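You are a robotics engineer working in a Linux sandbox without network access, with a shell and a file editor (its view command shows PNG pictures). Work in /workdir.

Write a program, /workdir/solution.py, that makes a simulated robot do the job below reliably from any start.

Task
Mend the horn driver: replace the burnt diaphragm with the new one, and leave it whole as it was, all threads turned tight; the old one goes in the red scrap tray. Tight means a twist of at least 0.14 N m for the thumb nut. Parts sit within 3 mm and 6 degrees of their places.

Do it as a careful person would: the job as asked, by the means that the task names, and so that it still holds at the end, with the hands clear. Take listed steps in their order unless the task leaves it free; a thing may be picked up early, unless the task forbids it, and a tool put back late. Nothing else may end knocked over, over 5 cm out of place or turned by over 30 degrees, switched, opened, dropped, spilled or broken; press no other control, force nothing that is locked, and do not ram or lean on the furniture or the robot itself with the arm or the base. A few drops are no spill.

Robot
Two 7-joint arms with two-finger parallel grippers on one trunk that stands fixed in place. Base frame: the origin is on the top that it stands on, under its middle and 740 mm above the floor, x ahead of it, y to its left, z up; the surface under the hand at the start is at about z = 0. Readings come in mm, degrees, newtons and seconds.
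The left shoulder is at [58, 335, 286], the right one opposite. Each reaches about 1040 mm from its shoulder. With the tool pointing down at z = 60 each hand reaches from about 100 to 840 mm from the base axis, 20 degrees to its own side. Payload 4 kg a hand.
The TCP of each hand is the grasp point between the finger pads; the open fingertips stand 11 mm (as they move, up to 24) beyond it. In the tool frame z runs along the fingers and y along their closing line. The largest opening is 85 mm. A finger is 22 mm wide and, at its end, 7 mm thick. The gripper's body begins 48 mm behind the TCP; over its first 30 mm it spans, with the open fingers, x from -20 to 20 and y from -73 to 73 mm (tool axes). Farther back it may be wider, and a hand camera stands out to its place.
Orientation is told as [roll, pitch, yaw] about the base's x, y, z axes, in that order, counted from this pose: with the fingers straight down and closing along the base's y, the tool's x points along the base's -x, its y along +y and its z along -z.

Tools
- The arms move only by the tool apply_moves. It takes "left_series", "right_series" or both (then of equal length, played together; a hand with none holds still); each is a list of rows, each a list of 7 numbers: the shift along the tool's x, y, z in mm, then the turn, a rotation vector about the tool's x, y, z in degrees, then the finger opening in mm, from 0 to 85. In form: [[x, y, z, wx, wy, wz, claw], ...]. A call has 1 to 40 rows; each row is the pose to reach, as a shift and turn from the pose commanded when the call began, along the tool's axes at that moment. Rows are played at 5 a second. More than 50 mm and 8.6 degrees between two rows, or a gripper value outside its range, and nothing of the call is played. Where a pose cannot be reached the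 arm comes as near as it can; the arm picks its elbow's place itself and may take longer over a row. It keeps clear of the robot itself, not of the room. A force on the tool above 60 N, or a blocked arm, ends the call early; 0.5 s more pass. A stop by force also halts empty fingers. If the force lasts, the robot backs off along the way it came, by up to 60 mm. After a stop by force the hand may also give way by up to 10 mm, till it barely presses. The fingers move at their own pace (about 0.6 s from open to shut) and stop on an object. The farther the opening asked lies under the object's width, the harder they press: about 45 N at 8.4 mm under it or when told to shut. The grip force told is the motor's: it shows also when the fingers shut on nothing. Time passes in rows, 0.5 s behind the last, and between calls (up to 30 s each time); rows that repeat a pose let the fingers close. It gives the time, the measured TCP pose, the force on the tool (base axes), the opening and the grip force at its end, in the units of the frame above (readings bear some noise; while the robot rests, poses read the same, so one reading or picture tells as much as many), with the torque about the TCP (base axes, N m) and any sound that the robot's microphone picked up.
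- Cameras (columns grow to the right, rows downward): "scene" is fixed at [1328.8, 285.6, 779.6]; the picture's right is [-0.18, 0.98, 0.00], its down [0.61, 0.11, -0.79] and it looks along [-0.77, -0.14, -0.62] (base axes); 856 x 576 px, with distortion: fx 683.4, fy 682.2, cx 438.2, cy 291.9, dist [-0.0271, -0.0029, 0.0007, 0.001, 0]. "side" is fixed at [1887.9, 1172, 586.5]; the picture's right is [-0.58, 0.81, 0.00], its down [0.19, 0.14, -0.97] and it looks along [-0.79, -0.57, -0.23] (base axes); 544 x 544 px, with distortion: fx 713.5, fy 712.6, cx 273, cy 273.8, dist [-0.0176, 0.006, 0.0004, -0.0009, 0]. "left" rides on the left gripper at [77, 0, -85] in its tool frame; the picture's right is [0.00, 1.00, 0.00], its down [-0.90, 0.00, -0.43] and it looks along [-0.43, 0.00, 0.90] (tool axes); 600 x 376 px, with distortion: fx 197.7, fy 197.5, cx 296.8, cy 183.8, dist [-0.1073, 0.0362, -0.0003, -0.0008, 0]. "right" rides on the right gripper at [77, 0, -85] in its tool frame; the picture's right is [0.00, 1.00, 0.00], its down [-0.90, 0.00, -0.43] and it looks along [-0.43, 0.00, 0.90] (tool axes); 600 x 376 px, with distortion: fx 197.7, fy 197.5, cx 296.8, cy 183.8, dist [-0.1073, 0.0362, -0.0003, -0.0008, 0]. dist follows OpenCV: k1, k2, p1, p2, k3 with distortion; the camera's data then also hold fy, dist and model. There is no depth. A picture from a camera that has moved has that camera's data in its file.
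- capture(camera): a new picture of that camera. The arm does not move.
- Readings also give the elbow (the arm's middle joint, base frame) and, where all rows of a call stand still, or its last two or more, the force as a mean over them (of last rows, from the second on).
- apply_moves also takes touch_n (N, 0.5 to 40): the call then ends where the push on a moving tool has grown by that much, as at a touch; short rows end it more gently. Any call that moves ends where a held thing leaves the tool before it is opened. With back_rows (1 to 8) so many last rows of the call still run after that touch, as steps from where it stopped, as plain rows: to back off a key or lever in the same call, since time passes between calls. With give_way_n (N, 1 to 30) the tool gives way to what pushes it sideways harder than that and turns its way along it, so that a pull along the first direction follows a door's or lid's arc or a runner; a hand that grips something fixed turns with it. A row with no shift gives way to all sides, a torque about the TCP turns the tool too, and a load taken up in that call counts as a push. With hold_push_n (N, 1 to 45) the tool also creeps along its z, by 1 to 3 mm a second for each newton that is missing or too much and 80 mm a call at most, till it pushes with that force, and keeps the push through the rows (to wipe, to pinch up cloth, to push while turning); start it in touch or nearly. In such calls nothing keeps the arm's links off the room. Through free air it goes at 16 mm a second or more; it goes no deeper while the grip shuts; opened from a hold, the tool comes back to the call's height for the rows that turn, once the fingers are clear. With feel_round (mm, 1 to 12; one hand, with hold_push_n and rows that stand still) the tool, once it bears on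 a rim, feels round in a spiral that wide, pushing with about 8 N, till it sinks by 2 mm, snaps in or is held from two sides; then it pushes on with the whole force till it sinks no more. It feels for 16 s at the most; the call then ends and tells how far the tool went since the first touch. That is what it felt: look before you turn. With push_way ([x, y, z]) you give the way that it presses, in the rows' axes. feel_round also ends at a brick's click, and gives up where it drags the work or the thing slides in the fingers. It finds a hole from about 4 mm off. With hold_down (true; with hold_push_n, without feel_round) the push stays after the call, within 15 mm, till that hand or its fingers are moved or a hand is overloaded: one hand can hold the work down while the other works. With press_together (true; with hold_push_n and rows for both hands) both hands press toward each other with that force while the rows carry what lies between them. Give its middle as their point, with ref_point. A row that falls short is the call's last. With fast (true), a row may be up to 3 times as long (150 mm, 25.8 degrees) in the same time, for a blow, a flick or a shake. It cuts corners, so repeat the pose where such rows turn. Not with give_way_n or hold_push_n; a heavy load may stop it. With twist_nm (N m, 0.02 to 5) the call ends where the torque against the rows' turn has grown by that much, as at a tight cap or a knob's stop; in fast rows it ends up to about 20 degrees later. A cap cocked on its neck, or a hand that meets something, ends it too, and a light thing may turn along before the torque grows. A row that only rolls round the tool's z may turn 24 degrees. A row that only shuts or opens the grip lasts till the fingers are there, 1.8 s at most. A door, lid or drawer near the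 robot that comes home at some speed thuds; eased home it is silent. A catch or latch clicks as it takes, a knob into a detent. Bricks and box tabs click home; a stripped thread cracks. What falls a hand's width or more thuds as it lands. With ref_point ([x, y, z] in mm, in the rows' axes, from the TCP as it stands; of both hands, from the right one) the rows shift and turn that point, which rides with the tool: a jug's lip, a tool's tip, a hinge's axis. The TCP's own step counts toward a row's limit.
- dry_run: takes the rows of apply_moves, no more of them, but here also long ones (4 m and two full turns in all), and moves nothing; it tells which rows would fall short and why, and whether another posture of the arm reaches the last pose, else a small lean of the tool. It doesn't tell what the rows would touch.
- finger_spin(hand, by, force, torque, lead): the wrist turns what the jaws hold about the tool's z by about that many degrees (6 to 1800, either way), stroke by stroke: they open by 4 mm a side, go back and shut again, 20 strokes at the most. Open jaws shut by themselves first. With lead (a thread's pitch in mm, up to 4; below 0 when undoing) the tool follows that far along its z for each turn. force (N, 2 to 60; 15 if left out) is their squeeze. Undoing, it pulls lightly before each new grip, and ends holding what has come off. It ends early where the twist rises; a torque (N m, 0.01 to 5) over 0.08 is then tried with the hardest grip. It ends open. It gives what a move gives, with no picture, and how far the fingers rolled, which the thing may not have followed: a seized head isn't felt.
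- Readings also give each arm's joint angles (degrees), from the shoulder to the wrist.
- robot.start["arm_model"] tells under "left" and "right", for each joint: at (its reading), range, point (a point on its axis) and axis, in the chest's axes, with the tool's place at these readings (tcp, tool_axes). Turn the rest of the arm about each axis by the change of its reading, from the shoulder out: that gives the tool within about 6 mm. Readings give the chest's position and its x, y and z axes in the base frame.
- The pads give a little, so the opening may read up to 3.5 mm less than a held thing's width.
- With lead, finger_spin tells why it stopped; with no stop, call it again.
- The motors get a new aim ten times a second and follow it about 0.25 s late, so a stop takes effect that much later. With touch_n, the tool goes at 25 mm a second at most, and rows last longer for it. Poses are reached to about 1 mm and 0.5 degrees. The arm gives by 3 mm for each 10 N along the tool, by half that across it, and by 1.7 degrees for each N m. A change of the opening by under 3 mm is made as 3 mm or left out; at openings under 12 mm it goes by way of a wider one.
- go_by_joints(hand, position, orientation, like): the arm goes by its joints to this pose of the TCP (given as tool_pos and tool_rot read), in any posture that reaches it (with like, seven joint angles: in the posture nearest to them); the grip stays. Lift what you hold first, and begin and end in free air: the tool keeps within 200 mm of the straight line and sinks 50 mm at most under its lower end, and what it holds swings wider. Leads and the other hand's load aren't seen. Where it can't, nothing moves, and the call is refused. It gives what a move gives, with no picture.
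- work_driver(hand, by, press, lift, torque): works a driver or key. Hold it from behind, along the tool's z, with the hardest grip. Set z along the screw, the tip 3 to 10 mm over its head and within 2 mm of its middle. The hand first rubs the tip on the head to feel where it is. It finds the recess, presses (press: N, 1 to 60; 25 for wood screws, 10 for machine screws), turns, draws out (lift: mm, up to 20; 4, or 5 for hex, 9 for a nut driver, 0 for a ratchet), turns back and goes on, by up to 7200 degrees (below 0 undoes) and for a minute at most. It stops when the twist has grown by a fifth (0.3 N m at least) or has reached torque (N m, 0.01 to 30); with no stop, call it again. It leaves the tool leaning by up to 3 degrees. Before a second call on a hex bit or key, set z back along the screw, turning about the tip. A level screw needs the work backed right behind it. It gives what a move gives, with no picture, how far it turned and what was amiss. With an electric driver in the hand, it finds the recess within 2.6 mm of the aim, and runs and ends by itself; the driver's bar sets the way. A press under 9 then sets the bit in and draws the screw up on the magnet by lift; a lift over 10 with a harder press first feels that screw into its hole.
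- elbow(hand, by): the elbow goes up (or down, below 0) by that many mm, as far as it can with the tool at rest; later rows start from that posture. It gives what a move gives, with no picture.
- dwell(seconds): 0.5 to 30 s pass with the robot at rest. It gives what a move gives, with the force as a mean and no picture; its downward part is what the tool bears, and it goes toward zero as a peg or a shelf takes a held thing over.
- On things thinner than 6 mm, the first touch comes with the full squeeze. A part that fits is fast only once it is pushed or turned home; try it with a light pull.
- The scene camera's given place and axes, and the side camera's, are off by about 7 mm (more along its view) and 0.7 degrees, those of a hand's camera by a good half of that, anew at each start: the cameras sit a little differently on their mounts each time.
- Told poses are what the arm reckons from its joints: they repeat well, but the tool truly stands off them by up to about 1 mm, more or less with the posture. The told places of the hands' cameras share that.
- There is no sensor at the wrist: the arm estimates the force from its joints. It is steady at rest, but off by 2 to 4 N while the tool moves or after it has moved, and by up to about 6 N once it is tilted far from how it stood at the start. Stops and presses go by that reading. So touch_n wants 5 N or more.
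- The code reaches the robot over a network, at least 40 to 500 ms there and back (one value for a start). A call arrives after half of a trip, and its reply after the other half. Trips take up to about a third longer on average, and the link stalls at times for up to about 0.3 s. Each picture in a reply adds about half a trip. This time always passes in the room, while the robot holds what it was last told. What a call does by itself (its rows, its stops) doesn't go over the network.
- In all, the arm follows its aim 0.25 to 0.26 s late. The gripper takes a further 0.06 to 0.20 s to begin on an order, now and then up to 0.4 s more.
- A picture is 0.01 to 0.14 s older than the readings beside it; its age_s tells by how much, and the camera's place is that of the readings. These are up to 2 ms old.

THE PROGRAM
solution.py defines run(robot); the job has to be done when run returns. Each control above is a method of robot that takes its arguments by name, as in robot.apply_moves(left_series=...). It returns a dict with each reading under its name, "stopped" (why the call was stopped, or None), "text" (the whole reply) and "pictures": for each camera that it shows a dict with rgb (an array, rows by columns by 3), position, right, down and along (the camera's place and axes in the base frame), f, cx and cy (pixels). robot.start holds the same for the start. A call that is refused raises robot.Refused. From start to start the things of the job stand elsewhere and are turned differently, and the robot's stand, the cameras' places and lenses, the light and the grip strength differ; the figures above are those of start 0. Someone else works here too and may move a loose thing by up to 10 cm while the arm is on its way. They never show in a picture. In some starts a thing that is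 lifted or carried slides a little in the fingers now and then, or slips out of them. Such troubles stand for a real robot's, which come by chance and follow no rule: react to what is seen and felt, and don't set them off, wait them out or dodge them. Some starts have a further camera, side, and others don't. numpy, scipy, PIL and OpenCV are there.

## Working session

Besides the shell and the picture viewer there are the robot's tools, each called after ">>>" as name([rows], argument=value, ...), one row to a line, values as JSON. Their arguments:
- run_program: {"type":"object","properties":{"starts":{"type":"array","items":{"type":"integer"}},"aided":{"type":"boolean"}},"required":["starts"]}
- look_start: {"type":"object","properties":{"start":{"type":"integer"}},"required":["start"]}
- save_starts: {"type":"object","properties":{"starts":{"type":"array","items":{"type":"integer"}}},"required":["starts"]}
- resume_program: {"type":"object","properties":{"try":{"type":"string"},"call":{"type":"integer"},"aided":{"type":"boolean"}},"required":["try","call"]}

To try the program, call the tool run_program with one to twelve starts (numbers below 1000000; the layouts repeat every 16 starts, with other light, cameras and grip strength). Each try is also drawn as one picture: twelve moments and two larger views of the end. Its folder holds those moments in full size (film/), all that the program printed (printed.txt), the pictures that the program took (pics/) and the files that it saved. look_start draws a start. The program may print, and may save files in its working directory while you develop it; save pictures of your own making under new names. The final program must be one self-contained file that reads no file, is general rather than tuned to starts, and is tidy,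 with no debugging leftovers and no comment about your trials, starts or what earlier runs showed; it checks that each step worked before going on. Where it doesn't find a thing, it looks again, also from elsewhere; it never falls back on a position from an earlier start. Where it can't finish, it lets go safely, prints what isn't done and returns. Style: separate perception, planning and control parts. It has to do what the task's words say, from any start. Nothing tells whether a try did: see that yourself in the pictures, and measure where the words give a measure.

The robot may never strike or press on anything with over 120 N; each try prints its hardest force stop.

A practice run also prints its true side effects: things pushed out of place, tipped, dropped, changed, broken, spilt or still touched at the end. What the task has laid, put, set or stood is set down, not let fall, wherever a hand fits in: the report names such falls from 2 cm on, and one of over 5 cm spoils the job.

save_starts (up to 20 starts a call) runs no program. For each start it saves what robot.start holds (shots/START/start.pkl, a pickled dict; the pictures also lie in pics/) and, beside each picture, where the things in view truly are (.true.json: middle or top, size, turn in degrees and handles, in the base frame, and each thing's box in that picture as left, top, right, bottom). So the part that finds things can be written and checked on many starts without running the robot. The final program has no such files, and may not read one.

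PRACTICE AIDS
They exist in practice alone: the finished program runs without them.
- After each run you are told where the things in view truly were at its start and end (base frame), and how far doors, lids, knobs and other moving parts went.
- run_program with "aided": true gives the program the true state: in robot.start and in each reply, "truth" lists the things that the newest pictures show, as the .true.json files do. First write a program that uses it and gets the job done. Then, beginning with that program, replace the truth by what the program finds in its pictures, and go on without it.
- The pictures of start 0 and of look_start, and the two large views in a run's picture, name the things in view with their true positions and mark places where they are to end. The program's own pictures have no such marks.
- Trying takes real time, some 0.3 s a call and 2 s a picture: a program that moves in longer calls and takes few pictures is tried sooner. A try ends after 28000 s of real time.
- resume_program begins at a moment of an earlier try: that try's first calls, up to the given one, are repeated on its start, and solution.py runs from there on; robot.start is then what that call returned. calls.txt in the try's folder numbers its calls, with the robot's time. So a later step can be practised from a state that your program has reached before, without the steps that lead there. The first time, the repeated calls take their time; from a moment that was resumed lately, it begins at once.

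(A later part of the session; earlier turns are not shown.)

```bash
cd /workdir && cat src/c_perception.py
```

```text
# ======================================================================================
# Perception
# ======================================================================================

WIDE_SEARCH = (9, 6, 4, 2.5, 2)  # pixels within which edges are sought, round after round


def ramp(x, low, high):
    return np.clip((x - low) / (high - low), 0, 1)


def colour_channels(rgb, blur):
    """Logs of red over blue, of green over the other two, and of brightness."""
    red, green, blue = np.moveaxis(np.log(cv2.GaussianBlur(rgb, (0, 0), blur) + 6), -1, 0)
    return np.stack([red - blue, green - (red + blue) / 2, (red + green + blue) / 3], -1)


class Camera:
    """A hand camera: its place on the tool, and how the table's wood looks through it."""

    def __init__(self, picture, tool):
        axes = np.array([picture['right'], picture['down'], picture['along']], float).T
        told = Frame(np.array(picture['position'], float), turn(rotvec(axes)))
        self.mount = tool.inverse() @ told
        self.calibrated = False
        self.wood = None

    def learn_wood(self, views):
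        """Wood is the warmest of the common, bright colours on the table's plane."""
        sheet = grid((100, 800), (-500, 500), 8)
        colours = np.concatenate([view.sample(colour_channels(view.rgb, 1.2), sheet)[view.shows(sheet)]
                                  for view in views])
        colours = colours[colours[:, 2] > np.percentile(colours[:, 2], 30)]
        self.wood = np.median(colours[colours[:, 0] > np.percentile(colours[:, 0], 65)], 0)
        for _ in range(5):
            self.wood = np.median(colours[(np.abs(colours - self.wood) < [0.15, 0.08, 0.35]).all(1)], 0)


class View:
    """A picture from a hand camera, with the tool's frame and finger opening when it was taken."""

    def __init__(self, picture, camera, tool, opening):
        self.rgb = np.asarray(picture['rgb'], np.float32)
        self.focal = np.array([picture['f'], picture.get('fy', picture['f'])])
        self.centre = np.array([picture['cx'], picture['cy']])
        self.dist = picture.get('dist', np.zeros(5))
        self.camera, self.tool, self.opening = camera, tool, opening
        self.hidden = np.zeros(self.rgb.shape[:2], bool)
        self._masks = None

    def past(self, rounds, frame):
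        """The same view without the pixels that a thing in front covers."""
        other = copy(self)
        other.hidden = self.hidden | ndimage.binary_dilation(silhouette(self, rounds, frame), iterations=4)
        return other

    @property
    def eye(self):
        return self.tool @ self.camera.mount

    def project(self, points, eye=None):
        local = (eye or self.eye).inverse()(points)
        depth = np.maximum(local[..., 2], 1e-3)
        x, y = np.clip(local[..., 0] / depth, -3, 3), np.clip(local[..., 1] / depth, -3, 3)
        k1, k2, p1, p2, k3 = self.dist
        r2 = x * x + y * y
        gain = 1 + k1 * r2 + k2 * r2 ** 2 + k3 * r2 ** 3
        bent = np.stack([x * gain + 2 * p1 * x * y + p2 * (r2 + 2 * x * x),
                         y * gain + p1 * (r2 + 2 * y * y) + 2 * p2 * x * y], -1)
        return bent * self.focal + self.centre

    def shows(self, points):
        """Which points are inside the picture and not behind the hand's own fingers."""
        pixels = self.project(points)
        clipped = np.clip(pixels, 3, np.array(self.rgb.shape[1::-1]) - 4)
        inside = (clipped == pixels).all(-1) & ~self.hidden[np.int32(clipped[..., 1]), np.int32(clipped[..., 0])]
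        start = self.camera.mount.p
        ray = self.tool.inverse()(points) - start
        across = np.maximum(-ray[..., 0], 1e-6)
        enter = (start[0] - 13) / across
        past_tips = (fingertip(self.opening) + 1 - start[2]) / np.maximum(ray[..., 2], 1e-6)
        leave = np.minimum(np.minimum((start[0] + 13) / across, past_tips), 1)
        finger = np.abs(start[1] + leave * ray[..., 1]) > self.opening / 2 - 1.5
        palm = start[2] + enter * ray[..., 2] < -30
        return inside & ~((enter < leave) & (finger | palm))

    def sample(self, image, points):
        """The image's values at a sheet of points (rows by columns by 3)."""
        pixels = self.project(points).astype(np.float32)
        return cv2.remap(image, pixels[..., 0], pixels[..., 1], cv2.INTER_LINEAR)

    def mask(self, name):
        """How much each pixel looks like the named material, from 0 to 1."""
        if self._masks is None:
            self._masks = self._classify()
        return self._masks[name]

    def _classify(self):
        warm, green, light = np.moveaxis(colour_channels(self.rgb, 0.7) - self.camera.wood, -1, 0)
        woody = (np.abs(warm) < 0.12) & (np.abs(green) < 0.05) & (light > -0.7)
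        light = light - (np.median(light[woody]) if woody.mean() > 0.03 else 0)
        blue = ramp(-warm, 0.85, 1.05) * ramp(-green, -0.1, -0.04)
        red = ramp(warm / 2 - green, 0.3, 0.6)
        black = ramp(-light, 0.1, 1.0) * (1 - blue) * (1 - red)
        standing_out = cv2.morphologyEx(light, cv2.MORPH_TOPHAT, np.ones((55, 55)))
        glare = ramp(light, 0.25, 0.4) * ramp(standing_out, 0.2, 0.35) * ramp(warm, -0.85, -0.7)
        masks = {
            'wood': ((warm > -0.14 - 0.45 * np.maximum(light, 0)) & (warm < 0.2)
                     & (np.abs(green) < 0.07) & (light > -0.9)),
            'mat': (np.abs(warm + 0.77) < 0.16) & (np.abs(green + 0.04) < 0.06) & (light > -0.6),
            'blue': blue, 'red': red, 'black': black, 'stud': 1 - ramp(-warm, 0.7, 1.1),
            'brass': np.maximum(ramp(warm / 2 + green, 0.1, 0.28) * (1 - red), glare),
            'steel': np.maximum(ramp(-warm, 0.2, 0.35) * (1 - blue), red),
            'hole': ramp(cv2.GaussianBlur(self.rgb[..., 2], (0, 0), 6) / (self.rgb[..., 2] + 6), 1.1, 1.8),
        }
        return {name: np.float32(mask) for name, mask in masks.items()}


def grid(xs, ys, step, z=0.0):
    x, y = np.meshgrid(np.arange(xs[0], xs[1] + 1e-6, step), np.arange(ys[0], ys[1] + 1e-6, step),
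                       indexing='ij')
    return np.stack([x, y, np.full_like(x, z)], -1)


def band_mean(values, seen, inner, outer, step):
    """Mean of the seen values in a ring round each cell, and the share of the ring that is seen."""
    reach = int(outer / step) + 1
    distance = length(grid((-reach, reach), (-reach, reach), 1)) * step
    kernel = np.float32((distance >= inner) & (distance <= outer))
    total, share = (cv2.filter2D(np.float32(image), -1, kernel / kernel.sum(),
                                 borderType=cv2.BORDER_CONSTANT) for image in (values * seen, seen))
    return total / np.maximum(share, 0.3), share


def likeness(view, kind, sheet, step):
    """For each cell of a level sheet: how well the kind's main round would fit there (up to 1)."""
    main = kind.rounds[0]
    seen = view.shows(sheet)
    values = view.sample(view.mask(main.cue), sheet)
    hollow = 0.68 * main.radius if kind is DIAPHRAGM else 0
    inside, share = band_mean(values, seen, hollow, main.radius, step)
    outside, _ = band_mean(values, seen, main.radius + 2, 1.2 * main.radius + 6, step)
    score = inside - outside
    if kind is DIAPHRAGM:
        tab, _ = band_mean(view.sample(view.mask('red'), sheet), seen, hollow, main.radius, step)
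        score = score * (0.4 + 0.6 * ramp(tab, 0.005, 0.025))
    return score * (share > 0.55)


def spot(view, kind, near, reach):
    """The likeliest place of a part's foot within reach of near, and its likeness."""
    step = 1.0 if kind.radius < 30 and reach < 80 else 2.0
    extent = reach + 1.3 * kind.radius + 8
    sheet = grid(near[0] + np.array([-extent, extent]), near[1] + np.array([-extent, extent]),
                 step, near[2] + kind.rounds[0].top)
    score = likeness(view, kind, sheet, step) * (span(sheet, near) < reach)
    best = np.unravel_index(np.argmax(score), score.shape)
    return np.array([*sheet[best][:2], near[2]]), score[best]


def find_yaw(view, kind, place, near_yaw):
    """The yaw at which the kind's marks show best, or None if they don't show."""
    yaws = near_yaw + np.arange(-kind.period / 2, kind.period / 2, 1.0)
    patch = np.concatenate([polar(r, np.arange(0, 360, 30)) for r in (0.35, 0.8)])
    total = 0
    for mark in kind.marks:
        local = patch * mark.radius + [mark.x, mark.y, (mark.top if mark.cue != 'stud' else mark.top - 4)]
        points = place + np.einsum('aij,kj->aki', turn(yaws[:, None] * UP), local)
        total = total + (view.sample(view.mask(mark.cue), points) * view.shows(points)).mean(1)
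    total = total / len(kind.marks)
    best = np.argmax(ndimage.gaussian_filter1d(total, 1.5, mode='wrap'))
    return yaws[best] if total[best] > 0.27 else None


def outline(rounds, eye):
    """For each round, its edge samples that stand out against something else as seen from eye."""
    for one in rounds:
        if one.cue is None:
            continue
        points, tangents, outward = one.edges(eye)
        toward = (eye - points) / length(eye - points)[:, None]
        keep = np.ones(len(points), bool)
        for other in rounds:
            if other is not one and other.top > other.foot:
                steps = np.arange(-30 if other.cue == one.cue else 2, 50, 1.5)
                keep &= ~other.holds(points[:, None] + steps[:, None] * toward[:, None], 0.3).any(1)
        yield one, points[keep], tangents[keep], outward[keep]


def edge_strength(profiles, cue):
    """How sharply the cue's colour ends along each profile, going outward."""
    def fall(values):
        return -4 * ndimage.gaussian_filter1d(values, 2.6, axis=1, order=1)

    red, green, blue = np.moveaxis(profiles, -1, 0)
    if cue in ('steel', 'brass'):
        return length(fall(profiles))
    return fall({'blue': lambda: blue - red,
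                 'stud': lambda: red - blue,
                 'hole': lambda: -blue,
                 'red': lambda: red - green,
                 'black': lambda: -profiles.max(-1)}[cue]())


@dataclass
class Edges:
    """Model points (part frame), the pixels where their edges were found, and edge normals."""
    points: np.ndarray
    pixels: np.ndarray
    normals: np.ndarray
    sought: int

    def misses(self, view, frame, eye=None):
        return ((view.project(frame(self.points), eye) - self.pixels) * self.normals).sum(1)


def find_edges(view, rounds, frame, reach):
    """Look for each edge of the model across its expected place, up to reach pixels away."""
    found, sought = [], 0
    for one, points, tangents, outward in outline(rounds, frame.inverse()(view.eye.p)):
        seen = view.shows(frame(points + 1.5 * outward / length(outward)[:, None]))
        points, tangents, outward = points[seen], tangents[seen], outward[seen]
        if not len(points):
            continue
        pixels = view.project(frame(points))
        along = view.project(frame(points + 0.01 * tangents)) - pixels
        along /= np.maximum(length(along), 1e-9)[:, None]
        normals = along[:, ::-1] * [1, -1]
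        normals *= np.sign(((view.project(frame(points + 0.01 * outward)) - pixels) * normals).sum(1))[:, None]
        limit = min(reach, max(2.5, 0.7 * one.radius))
        offsets = np.arange(-limit - 2, limit + 2.01, 0.25)
        lines = pixels[:, None] + offsets[:, None] * normals[:, None]
        profiles = np.mean([cv2.remap(view.rgb, np.float32(lines + side * along[:, None]), None,
                                      cv2.INTER_LINEAR, borderMode=cv2.BORDER_REPLICATE)
                            for side in (-0.8, 0, 0.8)], 0)
        strength, offsets = edge_strength(profiles, one.cue)[:, 8:-8], offsets[8:-8]
        peak = np.clip(strength.argmax(1), 1, len(offsets) - 2)
        before, at, after = (strength[np.arange(len(peak)), peak + k] for k in (-1, 0, 1))
        good = (at >= before) & (at >= after) & (at > 3)
        shift = offsets[peak] + 0.125 * (before - after) / np.minimum(before - 2 * at + after, -1e-6)
        found.append((points[good], (pixels + shift[:, None] * normals)[good], normals[good]))
        sought += len(points)
    if not found:
        return Edges(np.zeros((0, 3)), np.zeros((0, 2)), np.zeros((0, 2)), 0)
    return Edges(*(np.concatenate(column) for column in zip(*found)), sought)


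def fit(views, rounds, frame, freedom, axes=np.eye(3), reaches=(6, 4, 2.5, 2)):
    """Refine a part's frame on its edges. freedom: the expected error of its three shifts and
    three turns along axes (0: fixed). Returns the frame and the share of its edges that agree."""
    spread = np.array(freedom, float)
    free = spread > 0

    def moved(x):
        change = np.zeros(6)
        change[free] = x
        return frame.shifted(np.concatenate([axes @ change[:3], axes @ change[3:]]))

    def misses(x):
        now = moved(x)
        return np.concatenate([e.misses(v, now) for v, e in zip(views, edges)])

    x = np.zeros(free.sum())
    for reach in reaches:
        edges = [find_edges(view, rounds, moved(x), reach) for view in views]
        soft = max(0.35, reach / 6)
        x = least_squares(lambda x: np.concatenate([robust(misses(x), soft), x / spread[free]]), x).x
    return moved(x), (np.abs(misses(x)) < 1).sum() / max(sum(e.sought for e in edges), 1)


def robust(misses, scale):
    """Residuals whose squares are the Cauchy loss of the misses."""
    return np.sign(misses) * np.sqrt(np.log1p((misses / scale) ** 2))


def calibrate(camera, views, rounds, frames, floor):
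    """Correct the camera's mount so that all views agree on one part, which each of them saw at
    the matching one of frames. Returns the part's frame, or None if the views don't agree."""
    told, part = camera.mount, Frame(np.array([*np.mean([f.p for f in frames], 0)[:2], floor]), frames[0].R)
    spread = np.array([4, 4, 4, 0.5, 0.5, 0.5, 20, 20, 0.5, 20])

    def placed(x):
        return told.shifted(x[:6]), part.shifted(np.array([*x[6:9], 0, 0, x[9]]))

    def misses(x):
        mount, frame = placed(x)
        return np.concatenate([e.misses(v, frame, v.tool @ mount) for v, e in zip(views, edges)])

    x = np.zeros(10)
    for reach, soft in ((2.5, 3.0), (3, 0.6), (2, 0.35), (2, 0.35)):
        edges = [find_edges(view, rounds, frame, reach) for view, frame in zip(views, frames)]
        x = least_squares(lambda x: np.concatenate([robust(misses(x), soft), 2 * x / spread]), x).x
        camera.mount, frame = placed(x)
        frames = [frame] * len(views)
    support = [(np.abs(e.misses(v, frame)) < 1).sum() / max(e.sought, 1) for v, e in zip(views, edges)]
    note('calibrate', x, support)
    camera.calibrated = min(support) > 0.4
    if not camera.calibrated:
        camera.mount = told
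    return frame if camera.calibrated else None


def measure(view, kind, near, reach, need_marks=True):
    """The frame of an upright thing that stands at near's height and within reach of it, or None."""
    place, score = spot(view, kind, near.p, reach)
    yaw = find_yaw(view, kind, place, near.yaw)
    if score < 0.2 or (yaw is None and need_marks):
        note('unmeasured', kind.name, place, score, yaw)
        return None
    guess = Frame.upright(place, near.yaw if yaw is None else yaw)
    freedom = (5, 5, 0 if view.camera.calibrated else 6, 0, 0, 5)
    frame, support = fit([view], kind.shape, guess, freedom, reaches=WIDE_SEARCH)
    note('measure', kind.name, frame.p, frame.yaw, score, yaw, support)
    return frame if support > 0.45 else None


def blob(view, cue, point, radius):
    """The pixels of the cue's colour that hang together and lie nearest to a point."""
    mask = cv2.morphologyEx(np.uint8(view.mask(cue) > 0.5), cv2.MORPH_CLOSE, np.ones((3, 3)))
    labels, _ = ndimage.label(cv2.morphologyEx(mask, cv2.MORPH_OPEN, np.ones((3, 3))))
    near = labels[silhouette(view, (Round(cue, radius, -radius, radius),), Frame.upright(point))]
    near = near[near > 0]
    return labels == np.bincount(near).argmax() if len(near) else None


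def silhouette(view, rounds, frame):
    image = np.zeros(view.rgb.shape[:2], np.uint8)
    angles = np.arange(0, 360, 15)
    for one in rounds:
        pixels = view.project(frame(np.concatenate([one.rim(angles, one.foot), one.rim(angles, one.top)])))
        cv2.fillConvexPoly(image, cv2.convexHull(np.int32(pixels * 8)), 1, shift=3)
    return image > 0


def middle(image):
    return np.argwhere(image).mean(0)[::-1]


def recognise_nut(views, head, floor_at):
    """The frame of the nut whose head is near this point, in whatever posture it rests, or None."""
    blobs = [blob(view, 'brass', head, 14) for view in views]
    if any(b is None for b in blobs):
        return None

    def centre_of(shapes):
        middles = [middle(shape) for shape in shapes]
        return least_squares(lambda p: np.concatenate([v.project(p) - m for v, m in zip(views, middles)]), head).x

    def match(posture):
        """How well the blobs overlap with a nut in this posture, and its frame."""
        place = centre - posture(NUT_HEAD)
        shapes = [silhouette(view, NUT.rounds, Frame.upright(place) @ posture) for view in views]
        if all(shape.any() for shape in shapes):
            place = place + centre - centre_of(shapes)
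        frame = Frame.upright([*place[:2], place[2] if floor is None else floor]) @ posture
        shapes = [silhouette(view, NUT.rounds, frame) for view in views]
        return np.mean([(s & b).sum() / (s | b).sum() for s, b in zip(shapes, blobs)]), frame

    centre = centre_of(blobs)
    floor = floor_at(centre - 12 * UP)
    best, best_score = None, 0
    for tilt in (ERECT, DROOPING, LEVEL, INVERTED):
        lies = tilt in (DROOPING, LEVEL)
        postures = [Frame.upright([0, 0, 0], yaw) @ resting_nut(tilt) for yaw in range(0, 360 if lies else 1, 20)]
        overlap, frame = max(map(match, postures), key=lambda pair: pair[0])
        frame, support = fit(views, NUT.rounds, frame, (3, 3, 4 * (floor is None), 0, 0, 15 * lies))
        score = 2 * overlap + support + 0.1 * (tilt == ERECT)
        note('nut', frame.p, frame.tilt, centre, floor, overlap, support, score)
        if overlap > 0.5 and support > 0.4 and score > best_score:
            best, best_score = frame, score
    return best


def recognise_disc(views, kind, near, floor_at, need_marks):
    """The frame of the cover or a diaphragm near this frame, also where it rests high or aslant."""
    best, best_support = None, 0.45
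    for z in dict.fromkeys(np.round([near.p[2], 0, MAT_TOP, HOLDER_TOP, 35, PLATE_TOP, 65])):
        ray = near.p + kind.rounds[0].top * UP - views[0].eye.p
        guess = near.p + ray * (z - near.p[2]) / ray[2]
        place, _ = spot(views[0], kind, guess, 15)
        yaws = [find_yaw(view, kind, place, near.yaw) for view in views] + [None if need_marks else near.yaw]
        yaw = next((yaw for yaw in yaws if yaw is not None), None)
        if yaw is None:
            continue
        frame, support = fit(views, kind.shape, Frame.upright(place, yaw), (5,) * 6, reaches=WIDE_SEARCH)
        note('disc', kind.name, z, frame.p, frame.yaw, frame.tilt, yaws[0], support)
        if support > best_support:
            best, best_support = frame, support
        if support > 0.7:
            break
    if best is None or best.tilt > 4:
        return best
    floor = floor_at(best.p)
    z = floor if floor is not None and abs(floor - best.p[2]) < 3 else best.p[2]
    return fit(views, kind.shape, Frame.upright([*best.p[:2], z], best.yaw), (2, 2, 0, 0, 0, 2), reaches=(3, 2))[0]


def in_fingers(view, kind, hold):
    """Check a held part against its expected frame in the tool. Returns the frame as seen, and
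    whether it still sits well enough in the fingers to be fitted."""
    def seen_with(freedom, reaches):
        spin = 3 * bool(kind.marks)
        seen, support = fit([view], kind.shape, view.tool @ hold, (*freedom, spin), view.tool.R, reaches)
        note('held', kind.name, hold.p, (view.tool.inverse() @ seen).p - hold.p, rotvec((view.tool.inverse() @ seen).R @ hold.R.T), support)
        return view.tool.inverse() @ seen, support

    close, support = seen_with((0.6, 1, 0.3, 0, 0.2), (4, 2.5, 2))
    if support > 0.65 and length(close.p - hold.p) < (1.5 if kind is NUT else 2.5):
        return close, True
    loose, loose_support = seen_with((2, 1, 3, 0, 5), WIDE_SEARCH)
    return (loose if loose_support > max(support, 0.5) else hold), False


def is_burnt(view, frame):
    """A sound diaphragm's dome shines; a burnt one is hardly brighter than its black ring."""
    def shine(radii):
        points = frame(polar(radii[:, None], np.arange(0, 360, 10), DIAPHRAGM.rounds[0].top))
        return view.sample(view.rgb[..., 2], points) + 6

    dome, ring = np.percentile(shine(np.arange(2, 15)), 85), np.median(shine(np.arange(18, 24)))
    note('shine', dome, ring)
    return dome < 2.2 * ring


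def shows_nut(view, frame):
    """Whether a nut hides the cover round the foot of this stud."""
    points = frame(polar(np.array([[4.5], [5.5]]), np.arange(0, 360, 20)))
    note('shows nut', view.sample(view.mask('blue'), points).mean())
    return view.sample(view.mask('blue'), points).mean() < 0.25


def shows_seated(view, frame):
    """Whether a diaphragm's red tab is where it has to be if the diaphragm is at this frame."""
    seen, support = fit([view], DIAPHRAGM.marks, frame, (3, 3, 0, 0, 0, 0))
    note('seated', seen.p - frame.p, support)
    return support > 0.6 and span(seen.p, frame.p) < 1.8


def is_bare(view, place, radius):
    """Whether nothing but wood is to be seen round a place on the table."""
    sheet = place + grid((-radius, radius), (-radius, radius), 2)
    other = (view.sample(view.mask('wood'), sheet) < 0.5) & view.shows(sheet) & (span(sheet, place) < radius)
    note('bare', place, ndimage.binary_opening(other, iterations=2).sum())
    return ndimage.binary_opening(other, iterations=2).sum() < 30


def convex_patch(cells):
    """The convex outline of the largest patch of set cells, filled."""
    cells = ndimage.binary_closing(ndimage.binary_opening(cells, iterations=4), iterations=4)
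    labels, count = ndimage.label(cells)
    filled = np.zeros(cells.shape, np.uint8)
    if count:
        patch = np.argwhere(labels == 1 + np.argmax(np.bincount(labels.ravel())[1:]))
        cv2.fillConvexPoly(filled, cv2.convexHull(np.int32(patch[:, ::-1])), 1)
    return filled > 0


class Table:
    """What the survey views tell of the table: where it is bare and how high things stand on it."""
    STEP, XS, YS, LEVELS = 5.0, (-100.0, 1100.0), (-800.0, 800.0), np.arange(20.0, 300.0, 15.0)

    def __init__(self, views):
        self.views = list(views)
        self.cells = grid(self.XS, self.YS, self.STEP)
        mat = convex_patch(self._votes([view.mask('mat') for view in views]) > 1.5)
        self.mat = ndimage.binary_dilation(mat, iterations=4)
        bare = [self._bare_pixels(view) for view in views]
        votes = self._votes(bare)
        self.extent = convex_patch(votes > 1.5)
        self.wood = ndimage.binary_opening(votes > 2.5, iterations=2) & self.extent & ~self.mat
        covered = (votes < 0.7) & ndimage.binary_erosion(self.extent, iterations=4)
        covered = ndimage.binary_closing(ndimage.binary_opening(covered, iterations=2), iterations=2)
        self.covered = ndimage.binary_dilation(ndimage.binary_fill_holes(covered))
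        self.heights = self._carve([cv2.erode(image, np.ones((5, 5))) for image in bare])

    def _votes(self, images):
        sheet = self.cells + 4 * UP
        return sum(view.sample(image, sheet) * view.shows(sheet) for view, image in zip(self.views, images))

    def _bare_pixels(self, view):
        """Pixels of wood, and those of the mat's colour that lie on the mat."""
        on_mat = np.zeros(view.rgb.shape[:2], np.float32)
        points = self.cells[self.mat]
        for x, y in view.project(points[view.shows(points)]):
            on_mat[int(y), int(x)] = 1
        bare = np.maximum(view.mask('wood'), view.mask('mat') * cv2.dilate(on_mat, np.ones((5, 5))))
        bare = cv2.morphologyEx(bare, cv2.MORPH_CLOSE, np.ones((3, 3)))
        return cv2.morphologyEx(bare, cv2.MORPH_OPEN, np.ones((5, 5)))

    def _carve(self, bare):
        """Air is free where a ray through it ends on bare table; the rest may be an obstacle."""
        heights = np.zeros(self.covered.shape)
        standing = self.covered
        for z in self.LEVELS:
            sheet = self.cells + z * UP
            free = np.any([view.sample(image, sheet) > 0.5 for view, image in zip(self.views, bare)], 0)
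            standing = ~free & self.covered & ndimage.binary_dilation(standing, iterations=3)
            heights[standing] = z + 15
        return heights

    def likeness(self, view, kind, foot):
        """For each cell: how well a thing of this kind, standing at this height, shows close to it."""
        sheet = grid(self.XS, self.YS, self.STEP / 2, foot + kind.rounds[0].top)
        return cv2.dilate(likeness(view, kind, sheet, self.STEP / 2), np.ones((7, 7)))[::2, ::2]

    def candidates(self, kind, foot):
        """Places where the views agree on a thing of this kind that stands alone, likeliest first."""
        scores = [self.likeness(view, kind, foot) for view in self.views]
        alone, _ = band_mean(self.heights < 90, np.ones(self.covered.shape),
                             kind.radius + 20, kind.radius + 45, self.STEP)
        score = np.sort(scores, 0)[-2:].mean(0) * ramp(alone, 0.45, 0.7)
        score = ndimage.gaussian_filter(score * ndimage.binary_dilation(self.covered, iterations=2), 1)
        places = []
        while score.max() > 0.12 and len(places) < 3:
            places.append(self.cells.reshape(-1, 3)[np.argmax(score)] + foot * UP)
            score = score * (span(self.cells, places[-1]) > kind.radius + 30)
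        return places

    def overlooks(self, place):
        """Points from above which the slopes that tall things turn to a place can be made out,
        each with the bearing toward that place."""
        offsets = (self.cells - place)[self.heights > 130] * [1, 1, 0]
        offsets = offsets[(length(offsets) > 90) & (length(offsets) < 210)]
        points = []
        while len(offsets):
            nearest = offsets[np.argmin(length(offsets))]
            points += [(place + nearest + polar(beyond, bearing(nearest)), bearing(-nearest)) for beyond in (50, 120)]
            offsets = offsets[np.abs(wrap(bearing(offsets) - bearing(nearest))) > 65]
        return points

    def at(self, image, points):
        """Values of a map of the table under the points."""
        index = (np.asarray(points)[..., :2] - self.cells[0, 0, :2]) / self.STEP
        index = np.clip(np.round(index).astype(int), 0, np.array(image.shape) - 1)
        return image[index[..., 0], index[..., 1]]
```

```bash
cd /workdir && cat src/d_planning.py
```

```text
# ======================================================================================
# Planning
# ======================================================================================

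TRAVEL_HEIGHT = 380.0
FINGER_HALF_WIDTH = 11.0


@dataclass(eq=False)
class Part:
    """A thing of the job and where it was last seen."""
    name: str
    kind: Kind
    frame: Frame = None
    seat: Frame = None       # its place in the driver's frame
    seated: bool = False
    lost: bool = False       # fell or was not where expected: to be searched for
    found_anew: bool = False  # by a search, and not yet confirmed from close by
    turned: float = 0.0      # a seated nut: degrees from tight
    leads: tuple = ()        # further places where the survey saw its like, until it is confirmed

    @property
    def toppled(self):
        return self.frame.tilt > 45


@dataclass
class Goal:
    """Where a part is to go: the frames that will do (none: any free spot near), and who works there."""
    hand: 'Hand'
    near: np.ndarray
    targets: tuple = ()
    on_driver: bool = False

    def allows(self, hand, part):
        """Either hand may fit the cover or a diaphragm; all else is left to the goal's hand."""
        return hand is self.hand or (self.on_driver and part.kind is not NUT)


class Reach:
    """What one arm can reach with its elbow up."""
    NEAREST, FARTHEST, WRIST_BEND, WRIST_ROLL = 246.0, 728.0, 113.0, 152.0

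    def __init__(self, model, chest):
        points = np.array(model['point'], float)
        self.shoulder = chest([*points[0, :2], points[1, 2]])
        self.upper, self.fore = length(points[3] - points[1]), length(points[5] - points[3])
        self.hand = length(np.array(model['tcp']) - points[5])

    def middle_yaw(self, point):
        """The yaw at which the wrist's roll is in the middle of its range."""
        return bearing(point - self.shoulder) - 180

    def strain(self, point):
        """How far a point lies from the distance at which the arm works best."""
        return abs(span(point, self.shoulder) - 440)

    @property
    def parked(self):
        """The pose out at its own side in which the arm is in nobody's way."""
        place = [*(self.shoulder + polar(400, 60 * np.sign(self.shoulder[1])))[:2], TRAVEL_HEIGHT]
        return tool_pose(place, self.middle_yaw(place))

    def pose(self, frame):
        return pose_of(frame, self.middle_yaw(frame.p))

    def poses(self, frames, way):
        """Tool poses for holding a part in one way at each of the frames."""
        return np.array([self.pose(frame @ way) for frame in frames])

    def joints(self, poses):
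        """Wrist and elbow points."""
        wrist = poses[..., :3] - self.hand * tool_axes(poses)[..., 2]
        out = wrist - self.shoulder
        distance = length(out)
        cosine = (self.upper ** 2 + distance ** 2 - self.fore ** 2) / (2 * self.upper * distance)
        rise = np.arcsin(out[..., 2] / distance) + np.arccos(np.clip(cosine, -1, 1))
        return wrist, self.shoulder + self.upper * polar(np.cos(rise), bearing(out), np.sin(rise))

    def links(self, pose):
        """Points along the arm, from the shoulder to the TCP."""
        wrist, elbow = self.joints(pose[None])
        joints = [self.shoulder, elbow[0], wrist[0], pose[:3]]
        return np.concatenate([np.linspace(a, b, 6) for a, b in zip(joints, joints[1:])])

    def camera_over(self, point, yaw):
        """A pose at travel height with the camera above a point and the yaw near this one, or None."""
        poses = np.array([tool_pose([*(point + polar(77, turned))[:2], TRAVEL_HEIGHT], turned)
                          for turned in self.middle_yaw(point) + np.arange(-135, 136, 15)])
        poses = poses[self.margin(poses) > 5]
        return poses[np.argmin(np.abs(wrap(poses[:, 3] - yaw)))] if len(poses) else None

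    def margin(self, poses):
        """How far inside the arm's limits each pose lies, in mm or degrees."""
        axes = tool_axes(poses)
        wrist, elbow = self.joints(poses)
        forearm = (wrist - elbow) / length(wrist - elbow)[:, None]
        distance = length(wrist - self.shoulder)
        bend = np.degrees(np.arccos(np.clip((forearm * axes[..., 2]).sum(1), -1, 1)))
        roll = poses[:, 3] - self.middle_yaw(wrist)
        hinge = np.cross(axes[..., 2], forearm)
        true_roll = np.degrees(np.arctan2((hinge * axes[..., 0]).sum(1), (hinge * axes[..., 1]).sum(1)))
        leaning = length(poses[:, 4:]) > 5
        twisted = np.abs(wrap(-true_roll - roll)) * leaning
        roll = roll + wrap(-true_roll - roll) * leaning
        return np.min([distance - self.NEAREST, self.FARTHEST - distance, 2 * (self.WRIST_BEND - bend),
                       self.WRIST_ROLL - np.abs(roll), 75 - twisted, np.where(leaning, bend - 20, 99)], 0)


def hand_spheres(opening):
    """Spheres round fingers, gripper, wrist and camera, in the tool frame: x, y, z and radius."""
    tip, half = fingertip(opening), opening / 2
    pairs = [(-6, half + 3.5, tip - 5, 5), (6, half + 3.5, tip - 5, 5), (0, half + 4, tip - 20, 12),
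             (0, half + 12, tip - 42, 16), (0, half / 2 + 32, -50, 21), (0, 30, -75, 25), (76, 25, -88, 26)]
    column = [(0, 0, z, 46) for z in (-115, -155, -195, -235)] + [(0, 0, -300, 55), (76, 0, -88, 26)]
    return np.array(pairs + [(x, -y, z, r) for x, y, z, r in pairs] + column, float)


def part_spheres(kind, hold):
    points = np.concatenate([one.rim(np.arange(0, 360, 30), one.foot) for one in kind.rounds])
    return np.column_stack([hold(points), np.zeros(len(points))])


def grip(kind, yaw, lean=0.0):
    """The tool's frame in an upright part's frame, for a grip that leans about the closing line."""
    axes = turn(yaw * UP) @ turn([0, lean, 0]) @ TOOL_DOWN
    tip = fingertip(kind.width)
    tip_height = max(kind.grip_height - tip, 2 + FINGER_HALF_WIDTH * abs(np.sin(np.radians(lean))))
    return Frame(tip_height * UP - tip * axes[:, 2], axes)


def loose_nut_grips(frame):
    """Ways to take a nut however it rests: across its head and, if it lies, also by its two ends.
    A leaning hand takes it a little off centre, to keep away from what stands beside it."""
    floor, heading = frame(NUT.corners)[:, 2].min(), bearing(frame.R[:, 2])
    if 45 < frame.tilt < 135:
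        choices = [*product([NUT_HEAD], heading + np.array([0, 180]), range(-45, 46, 15), [0.0]),
                   *product([NUT.height / 2 * UP], heading + np.array([90, 270]), (0, 25, -25), [0.16])]
    else:
        choices = product([NUT_HEAD], range(0, 360, 20), (0, 20, -20, 32, -32), [0.2 if frame.tilt < 45 else -0.1])
    ways = []
    for point, yaw, lean, aside in choices:
        axes = turn(yaw * UP) @ turn([0, lean, 0]) @ TOOL_DOWN
        aim = frame(point) + polar(aside * lean, yaw)
        tip_height = max(aim[2] - 7, floor + 2 + FINGER_HALF_WIDTH * abs(axes[2, 0]))
        to_tip = (tip_height - aim[2]) / axes[2, 2]
        ways.append(frame.inverse() @ Frame(aim + (to_tip - fingertip(NUT.width)) * axes[:, 2], axes))
    return ways


def squared(kind, way):
    """A nut is round, so a grip across it may as well close along its y and point to its x."""
    if kind is not NUT or abs(way.R[2, 1]) > 0.7:
        return way
    way = Frame.upright([0, 0, 0], 90 - bearing(way.R[:, 1])) @ way
    return way if way.R[0, 2] > -0.01 else Frame.upright([0, 0, 0], 180) @ way


def grips(part, driver, for_driver):
    """Ways to take a part. Where a disc lies on the driver or is to go there, the fingers have to
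    be upright and between the studs."""
    kind = part.kind
    if kind is NUT:
        return [grip(kind, yaw) for yaw in range(0, 360, 15)] if for_driver else loose_nut_grips(part.frame)
    if span(part.frame.p, driver.frame.p) < 25:
        twist = wrap(driver.frame.yaw - part.frame.yaw, 60)
        return [grip(kind, twist + yaw) for yaw in range(30, 360, 60) if abs(twist) < 8 or not for_driver]
    if for_driver or kind is COVER:
        return [grip(kind, yaw) for yaw in range(30, 360, 60)]
    return [grip(kind, yaw, lean) for yaw in range(0, 360, 15)
            for lean in (0, 6, -6, 11, -11, 16, -16, 23, -23, 31, -31)]


class Planner:
    """Knows what stands where, and chooses poses, routes and free spots."""
    ROOMY, TIGHT, FINE = 25.0, 4.0, 35.5

    def __init__(self, table, hands, parts):
        self.table, self.hands, self.parts, self.driver = table, hands, parts, parts[0]
        self.levels = np.arange(5.0, 420.0, 15.0)
        self.surveyed, self.kept = {}, []

    def chart(self, *parts):
        """Map the obstacles: all that the survey saw standing, except these parts where they are."""
        table = self.table
        self.surveyed.update({part: part.frame.p for part in parts})
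        known = np.any([span(table.cells, place) < part.kind.radius + 30
                        for part, place in self.surveyed.items()], 0)
        self.heights = heights = np.where(known, 0, table.heights)
        for column in [hand.reach.shoulder for hand in self.hands] + [np.zeros(3)]:
            heights[span(table.cells, column) < 130] = 0
            heights[span(table.cells, column) < 52] = 330
        self.distance = ndimage.distance_transform_edt(heights[..., None] < self.levels,
                                                       sampling=(table.STEP, table.STEP, 15)) - 3
        bare = (table.wood | ndimage.binary_dilation(known, iterations=3)) & table.extent & ~table.mat
        self.elbow_room = table.STEP * ndimage.distance_transform_edt(bare & (heights == 0))

    def block(self, place, radius):
        """Keep free spots away from a place that turned out to be taken."""
        self.elbow_room = np.minimum(self.elbow_room, span(self.table.cells, place) - radius)

    def clearance(self, hand, poses, opening, ignore=(), load=None, at_once=False):
        """For each pose, the least distance of the hand and its load from all that stands about.
        The other arm counts as parked unless the move is to be made at once."""
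        spheres = hand_spheres(opening)
        fingers = spheres[:, 3] <= 12
        if load is not None:
            spheres = np.concatenate([spheres, part_spheres(load.kind, hand.hold)])
        points = poses[:, None, :3] + np.einsum('nij,kj->nki', tool_axes(poses), spheres[:, :3])
        wrist, elbow = hand.reach.joints(poses)
        points = np.concatenate([points] + [(wrist + k * (elbow - wrist))[:, None] for k in (0.25, 0.5)], 1)
        radii = np.concatenate([spheres[:, 3], [46, 46]])
        index = (points - [*self.table.cells[0, 0, :2], self.levels[0]]) / [self.table.STEP, self.table.STEP, 15]
        gap = ndimage.map_coordinates(self.distance, np.moveaxis(index, -1, 0), order=1, mode='nearest')
        gap += np.maximum(points[..., 2] - self.levels[-1], 0)
        body = np.flatnonzero(~fingers)
        gap[:, body] = np.minimum(gap[:, body], points[:, body, 2] - MAT_TOP / 2)
        for part in self.parts:
            if part not in ignore and part is not load and not part.lost:
                centre, radius, top = self.bulk(part)
                gap = np.minimum(gap, np.hypot(np.maximum(span(points, centre) - radius, 0),
                                               np.maximum(points[..., 2] - top, 0)))
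        for other in self.hands:
            if other is not hand:
                links = other.reach.links(other.pose if at_once else other.reach.parked)
                gap = np.minimum(gap, length(points[:, :, None] - links).min(2) - 60)
        return (gap - radii).min(1)

    @staticmethod
    def bulk(part):
        """Middle, radius and top of an upright cylinder round a part."""
        corners = part.frame(part.kind.corners)
        centre = corners.mean(0)
        radius = 74 if part.kind is TRAY else span(corners, centre).max()
        return centre, radius, max(corners[:, 2].max(), STUD_TOP * (part.kind is OPEN_DRIVER))

    def merit(self, hand, poses, opening, ignore=(), load=None, least_room=TIGHT):
        """How good each pose is by room, reach and lean; minus infinity where it won't do."""
        room, margin = self.clearance(hand, poses, opening, ignore, load), hand.reach.margin(poses)
        merit = np.minimum(room, self.ROOMY) + 0.7 * np.minimum(margin, 15) - 0.5 * length(poses[:, 4:])
        rise = np.abs(tool_axes(poses)[:, 2])
        over_table = poses[:, 2] - rise @ [FINGER_HALF_WIDTH, opening / 2, fingertip(opening)]
        return np.where((room > least_room) & (margin > 0) & (over_table > -2), merit, -np.inf)

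    def best(self, hand, poses, opening, ignore=(), load=None, cost=0.0):
        """The best of the poses, a near one if several are as good, and its merit."""
        poses = np.array(poses)
        merit = self.merit(hand, poses, opening, ignore, load) - cost - 0.03 * np.abs(poses[:, 3] - hand.pose[3])
        return poses[np.argmax(merit)], merit.max()

    def viewpoint(self, hand, point, back, height, yaw):
        """A pose that looks down on a point from back mm behind it, if possible at this yaw."""
        inward = polar(1, bearing(hand.reach.shoulder - point))
        poses, costs = [], []
        for turned in np.append(hand.reach.middle_yaw(point) + np.arange(-150, 151, 15), yaw):
            sideways = polar(1, turned + 90) * np.sign(polar(1, turned + 90) @ inward + 1e-9)
            for higher, farther, aside in product((0, 25, 60, 120, 200), (0, 35), (0, 40, 80, -40)):
                place = point + polar(back + farther, turned) + aside * sideways
                poses.append(tool_pose([*place[:2], height + higher], turned))
                costs.append(0.25 * abs(turned - yaw) + 0.2 * higher + 0.25 * farther + 0.2 * abs(aside))
        pose, merit = self.best(hand, poses, hand.claw, load=hand.load, cost=np.array(costs))
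        if not np.isfinite(merit):
            raise Trouble(f'the {hand.side} hand has no place to look at {np.round(point)} from')
        return pose

    def beneath(self, part, *places):
        """The part, and the things that it sits on or in at these places."""
        return [part] + [other for other in self.parts if other.kind is not NUT and any(
            span(place, other.frame.p) < other.kind.radius + 5 for place in places)]

    def put_pose(self, hand, targets):
        """The best tool pose that has the hand's load at one of the target frames; None if none."""
        part = hand.load
        poses = hand.reach.poses(targets, squared(part.kind, hand.hold.inverse()))
        pose, merit = self.best(hand, poses, part.kind.gap, self.beneath(part, targets[0].p))
        return pose if np.isfinite(merit) else None

    def serves(self, hand, goal):
        """Whether a hand can put its load at the goal as it holds it."""
        upright = hand.hold.R[2, 2] < -0.99
        if hand.load.kind is DIAPHRAGM:
            upright = upright and abs(wrap(bearing(hand.hold.R[0]) - 30, 60)) < 8
        return ((upright or not goal.on_driver) and goal.allows(hand, hand.load)
                and self.put_pose(hand, goal.targets) is not None)

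    def transfer(self, part, hand, ways, targets, least_room):
        """The best pose for a hand to take a part in so that it can put it at one of the targets,
        and the merit of that."""
        if not ways or not targets:
            return None, -np.inf
        picks = np.array([hand.reach.pose(part.frame @ way) for way in ways])
        merits = (self.merit(hand, picks, part.kind.gap, self.beneath(part, part.frame.p), least_room=least_room)
                  - 0.02 * np.abs(picks[:, 3] - hand.pose[3]))
        best, total = None, -np.inf
        for k in np.argsort(-merits):
            if merits[k] + self.FINE <= total + 1 or merits[k] == -np.inf:
                break
            puts = hand.reach.poses(targets, squared(part.kind, ways[k]))
            merit = (self.merit(hand, puts, part.kind.gap, self.beneath(part, targets[0].p))
                     - 0.01 * np.abs(puts[:, 3] - picks[k, 3])).max()
            if merits[k] + merit > total:
                best, total = picks[k], merits[k] + merit
        return best, total

    def stopovers(self, part, hands, near):
        """Sets of frames to put a part down at, the best set first. A toppled nut that can't be
        turned upward at once is put where the next move can do so."""
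        spots = self.free_spots(part, hands, near, 14 if part.toppled else 3)
        stops = [Frame.upright(place, yaw) for place in spots for yaw in range(0, 360, 30)]
        turned = [stop @ resting_nut(TIPPING) for stop in stops] if part.frame.tilt > 135 else stops
        yield turned
        if part.toppled and stops:
            yield self._leading_to(turned, part, stops)

    def _leading_to(self, targets, nut, stops):
        """Frames at the stops for a nut as it rests now, from which it is easily taken to a target."""
        posture = resting_nut(nut.frame.tilt)
        frames = [stop @ posture for stop in stops]
        merits = np.full(len(frames), -np.inf)
        for hand, way in product(self.hands, loose_nut_grips(posture)[:20]):
            put = self.merit(hand, hand.reach.poses(targets, squared(NUT, way)), NUT.gap, [nut]).max()
            if np.isfinite(put):
                merits = np.maximum(merits, put + self.merit(hand, hand.reach.poses(frames, way), NUT.gap, [nut]))
        if nut.frame.tilt > 135:
            merits = np.repeat(merits.reshape(-1, 12).max(1), 12)
        return [frame for frame, merit in zip(frames, merits) if merit > merits.max() - 15]

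    def next_move(self, part, goal, busy, fussy):
        """Who takes a part in which pose, and whether it can go straight to its goal from there.
        The map of obstacles errs on the safe side, so a cramped part gets less room step by step.
        The pose is None where nothing will do."""
        for least_room in (self.TIGHT, -3, -12):
            merit, hand, pose, direct = max(self._moves(part, goal, busy, fussy, least_room), key=lambda move: move[0])
            note('move', part.name, hand.side, merit, direct, pose, least_room)
            if np.isfinite(merit):
                return hand, pose, direct
        return min(self.hands, key=lambda hand: hand.reach.strain(part.frame.p)), None, False

    def _moves(self, part, goal, busy, fussy, least_room):
        """Merit, hand, pose and directness of the moves to choose from. If fussy, a stopover is
        preferred to a cramped direct move."""
        moves = []
        for hand in self.hands:
            if goal.targets and goal.allows(hand, part) and not part.toppled:
                ways = grips(part, self.driver, goal.on_driver)
                pose, merit = self.transfer(part, hand, ways, goal.targets, least_room)
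                moves.append((merit + 10 * (hand is busy) + (22 if fussy else 1000), hand, pose, True))
        for hand in self.hands:
            if any(move[0] > 2 * self.FINE + 10 for move in moves):
                break
            for rank, stops in enumerate(self.stopovers(part, {hand, goal.hand}, goal.near)):
                pose, merit = self.transfer(part, hand, grips(part, self.driver, False), stops, least_room)
                moves.append((merit + 15 - 200 * rank - 0.02 * span(part.frame.p, hand.reach.shoulder), hand, pose, False))
                if np.isfinite(merit):
                    break
        return moves

    def sector(self, hand, nut):
        """The yaws (low, high) between which a hand can turn a nut on its stud, and their merit."""
        point = (self.driver.frame @ nut.seat)(NUT.grip_height * UP)
        ignore = self.beneath(nut, point)
        yaws = hand.reach.middle_yaw(point) + np.arange(-130, 131, 10)
        merits = self.merit(hand, np.array([tool_pose(point, yaw) for yaw in yaws]), NUT.gap, ignore)
        options = [(merits[i:i + steps + 1].min() + 0.6 * steps - 0.02 * abs(yaws[i] + 5 * steps - yaws.mean()),
                    yaws[i], yaws[i + steps]) for steps in (19, 14, 9, 5) for i in range(len(yaws) - steps)]
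        merit, low, high = max(options)
        return low, high, merit - 0.01 * hand.reach.strain(point)

    def free_spots(self, part, hands, near, count=3):
        """Spots of bare table for a part, roomy, within all these hands' reach and close to near."""
        cells = self.table.cells[::3, ::3].reshape(-1, 3)
        room = self.table.at(self.elbow_room, cells) - part.kind.radius
        cells, room = cells[room > 20], room[room > 20]
        score = np.minimum(room, 80) - 0.3 * span(cells, near) + np.minimum(span(cells, (0, 0)) - 270, 0)
        for hand in hands:
            distance = span(cells, hand.reach.shoulder)
            inside = np.minimum(distance - 245, 705 - distance)
            score = score + np.where(inside > 0, 0.5 * np.minimum(inside, 90), -np.inf)
        for other in self.parts:
            if other is not part and not other.lost:
                centre, radius, _ = self.bulk(other)
                apart = span(cells, centre) - radius - part.kind.radius
                score = score + np.where(apart > 30, np.minimum(apart - 60, 0), -np.inf)
        for kind, place in self.kept:
            if kind is not part.kind:
                score = score + 3 * np.minimum(span(cells, place) - kind.radius - part.kind.radius - 50, 0)
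        spots = []
        while len(spots) < count and np.isfinite(score).any():
            spots.append(cells[np.argmax(score)])
            score[span(cells, spots[-1]) < 70] = -np.inf
        return spots

    def keep_spot(self, part, hands, near):
        """Keep the best free spot for a part that will need it later."""
        self.kept += [(part.kind, place) for place in self.free_spots(part, hands, near, 1)]

    def route(self, hand, goal):
        """Waypoints from the hand's pose to the goal: as low and as short as is safe."""
        for wanted in (15, 5):
            router = Router(self, hand, goal, wanted)
            way = router.straight() or router.round_about()
            if way:
                return way
        raise Trouble(f'the {hand.side} hand has no free way to {np.round(goal[:3])}')


class Router:
    """Finds a way for one move that keeps the wanted distance, except close to its two ends."""
    BATCH, CLEAR_HEIGHT = 80, 135.0

    def __init__(self, planner, hand, goal, wanted):
        self.planner, self.hand, self.wanted = planner, hand, wanted
        self.ends = np.array([hand.pose, goal])
        self.room_at_ends = self._room(self.ends)
        self.slack = min(0, hand.reach.margin(self.ends).min()) - 3

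    def _room(self, poses):
        return self.planner.clearance(self.hand, poses, self.hand.claw, load=self.hand.load, at_once=True)

    def _free(self, poses):
        away = np.array([span(poses, end) + 1.5 * np.abs(poses[:, 3] - end[3]) for end in self.ends])
        needed = np.minimum(self.wanted, (self.room_at_ends[:, None] - 2 + 0.25 * away).min(0))
        return (self.hand.reach.margin(poses) >= self.slack) & (self._room(poses) >= needed)

    def _free_legs(self, starts, ends):
        starts, ends = np.broadcast_arrays(np.atleast_2d(starts), np.atleast_2d(ends))
        return self._free(np.linspace(starts, ends, 30).reshape(-1, 6)).reshape(30, -1).all(0)

    def _cost(self, starts, ends):
        change = ends - starts
        climb = np.maximum(change[..., 2], 0) * (3 if self.hand.load else 0.5)
        return length(change[..., :3]) + 0.4 * np.abs(change[..., 3]) + climb

    def straight(self):
        """In one leg, or up, across and down."""
        start, goal = self.ends
        top = self.ends[:, 2].max()
        for middle in [[]] + [[raised(end, top + by - end[2]) for end in self.ends] for by in (0, 25, 60)]:
            way = np.array([start, *middle, goal])
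            if self._free_legs(way[:-1], way[1:]).all():
                return list(way[1:])
        return None

    def round_about(self):
        """Up over the parts, by one or two points of a lattice, and down again."""
        first, last = (raised(end, max(self.CLEAR_HEIGHT - end[2], 0)) for end in self.ends)
        first, last = (up if self._free_legs(end, up)[0] else end for end, up in zip(self.ends, (first, last)))
        vias = np.array([tool_pose(place + z * UP, yaw)
                         for place in grid((140, 740), (-640, 640), 60).reshape(-1, 3)
                         for z in (self.CLEAR_HEIGHT, 240, TRAVEL_HEIGHT)
                         for yaw in (first[3], last[3], self.hand.reach.middle_yaw(place))])
        vias = vias[self._free(vias)]
        vias = vias[np.argsort(self._cost(first, vias) + self._cost(vias, last))]
        outward, homeward = np.zeros((0, 6)), np.zeros((0, 6))
        for k in range(0, len(vias), self.BATCH):
            batch = vias[k:k + self.BATCH]
            out, home = self._free_legs(first, batch), self._free_legs(batch, last)
            if (out & home).any():
                return [first, batch[out & home][0], last, self.ends[1]]
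            outward, homeward = np.concatenate([outward, batch[out]]), np.concatenate([homeward, batch[home]])
            a, b = np.repeat(outward, len(homeward), 0), np.tile(homeward, (len(outward), 1))
            order = np.argsort(self._cost(first, a) + self._cost(a, b) + self._cost(b, last))
            order = order[::1 + len(order) // (3 * self.BATCH)]
            joined = order[self._free_legs(a[order], b[order])] if len(order) else order
            if len(joined):
                return [first, a[joined[0]], b[joined[0]], last, self.ends[1]]
        return None
```

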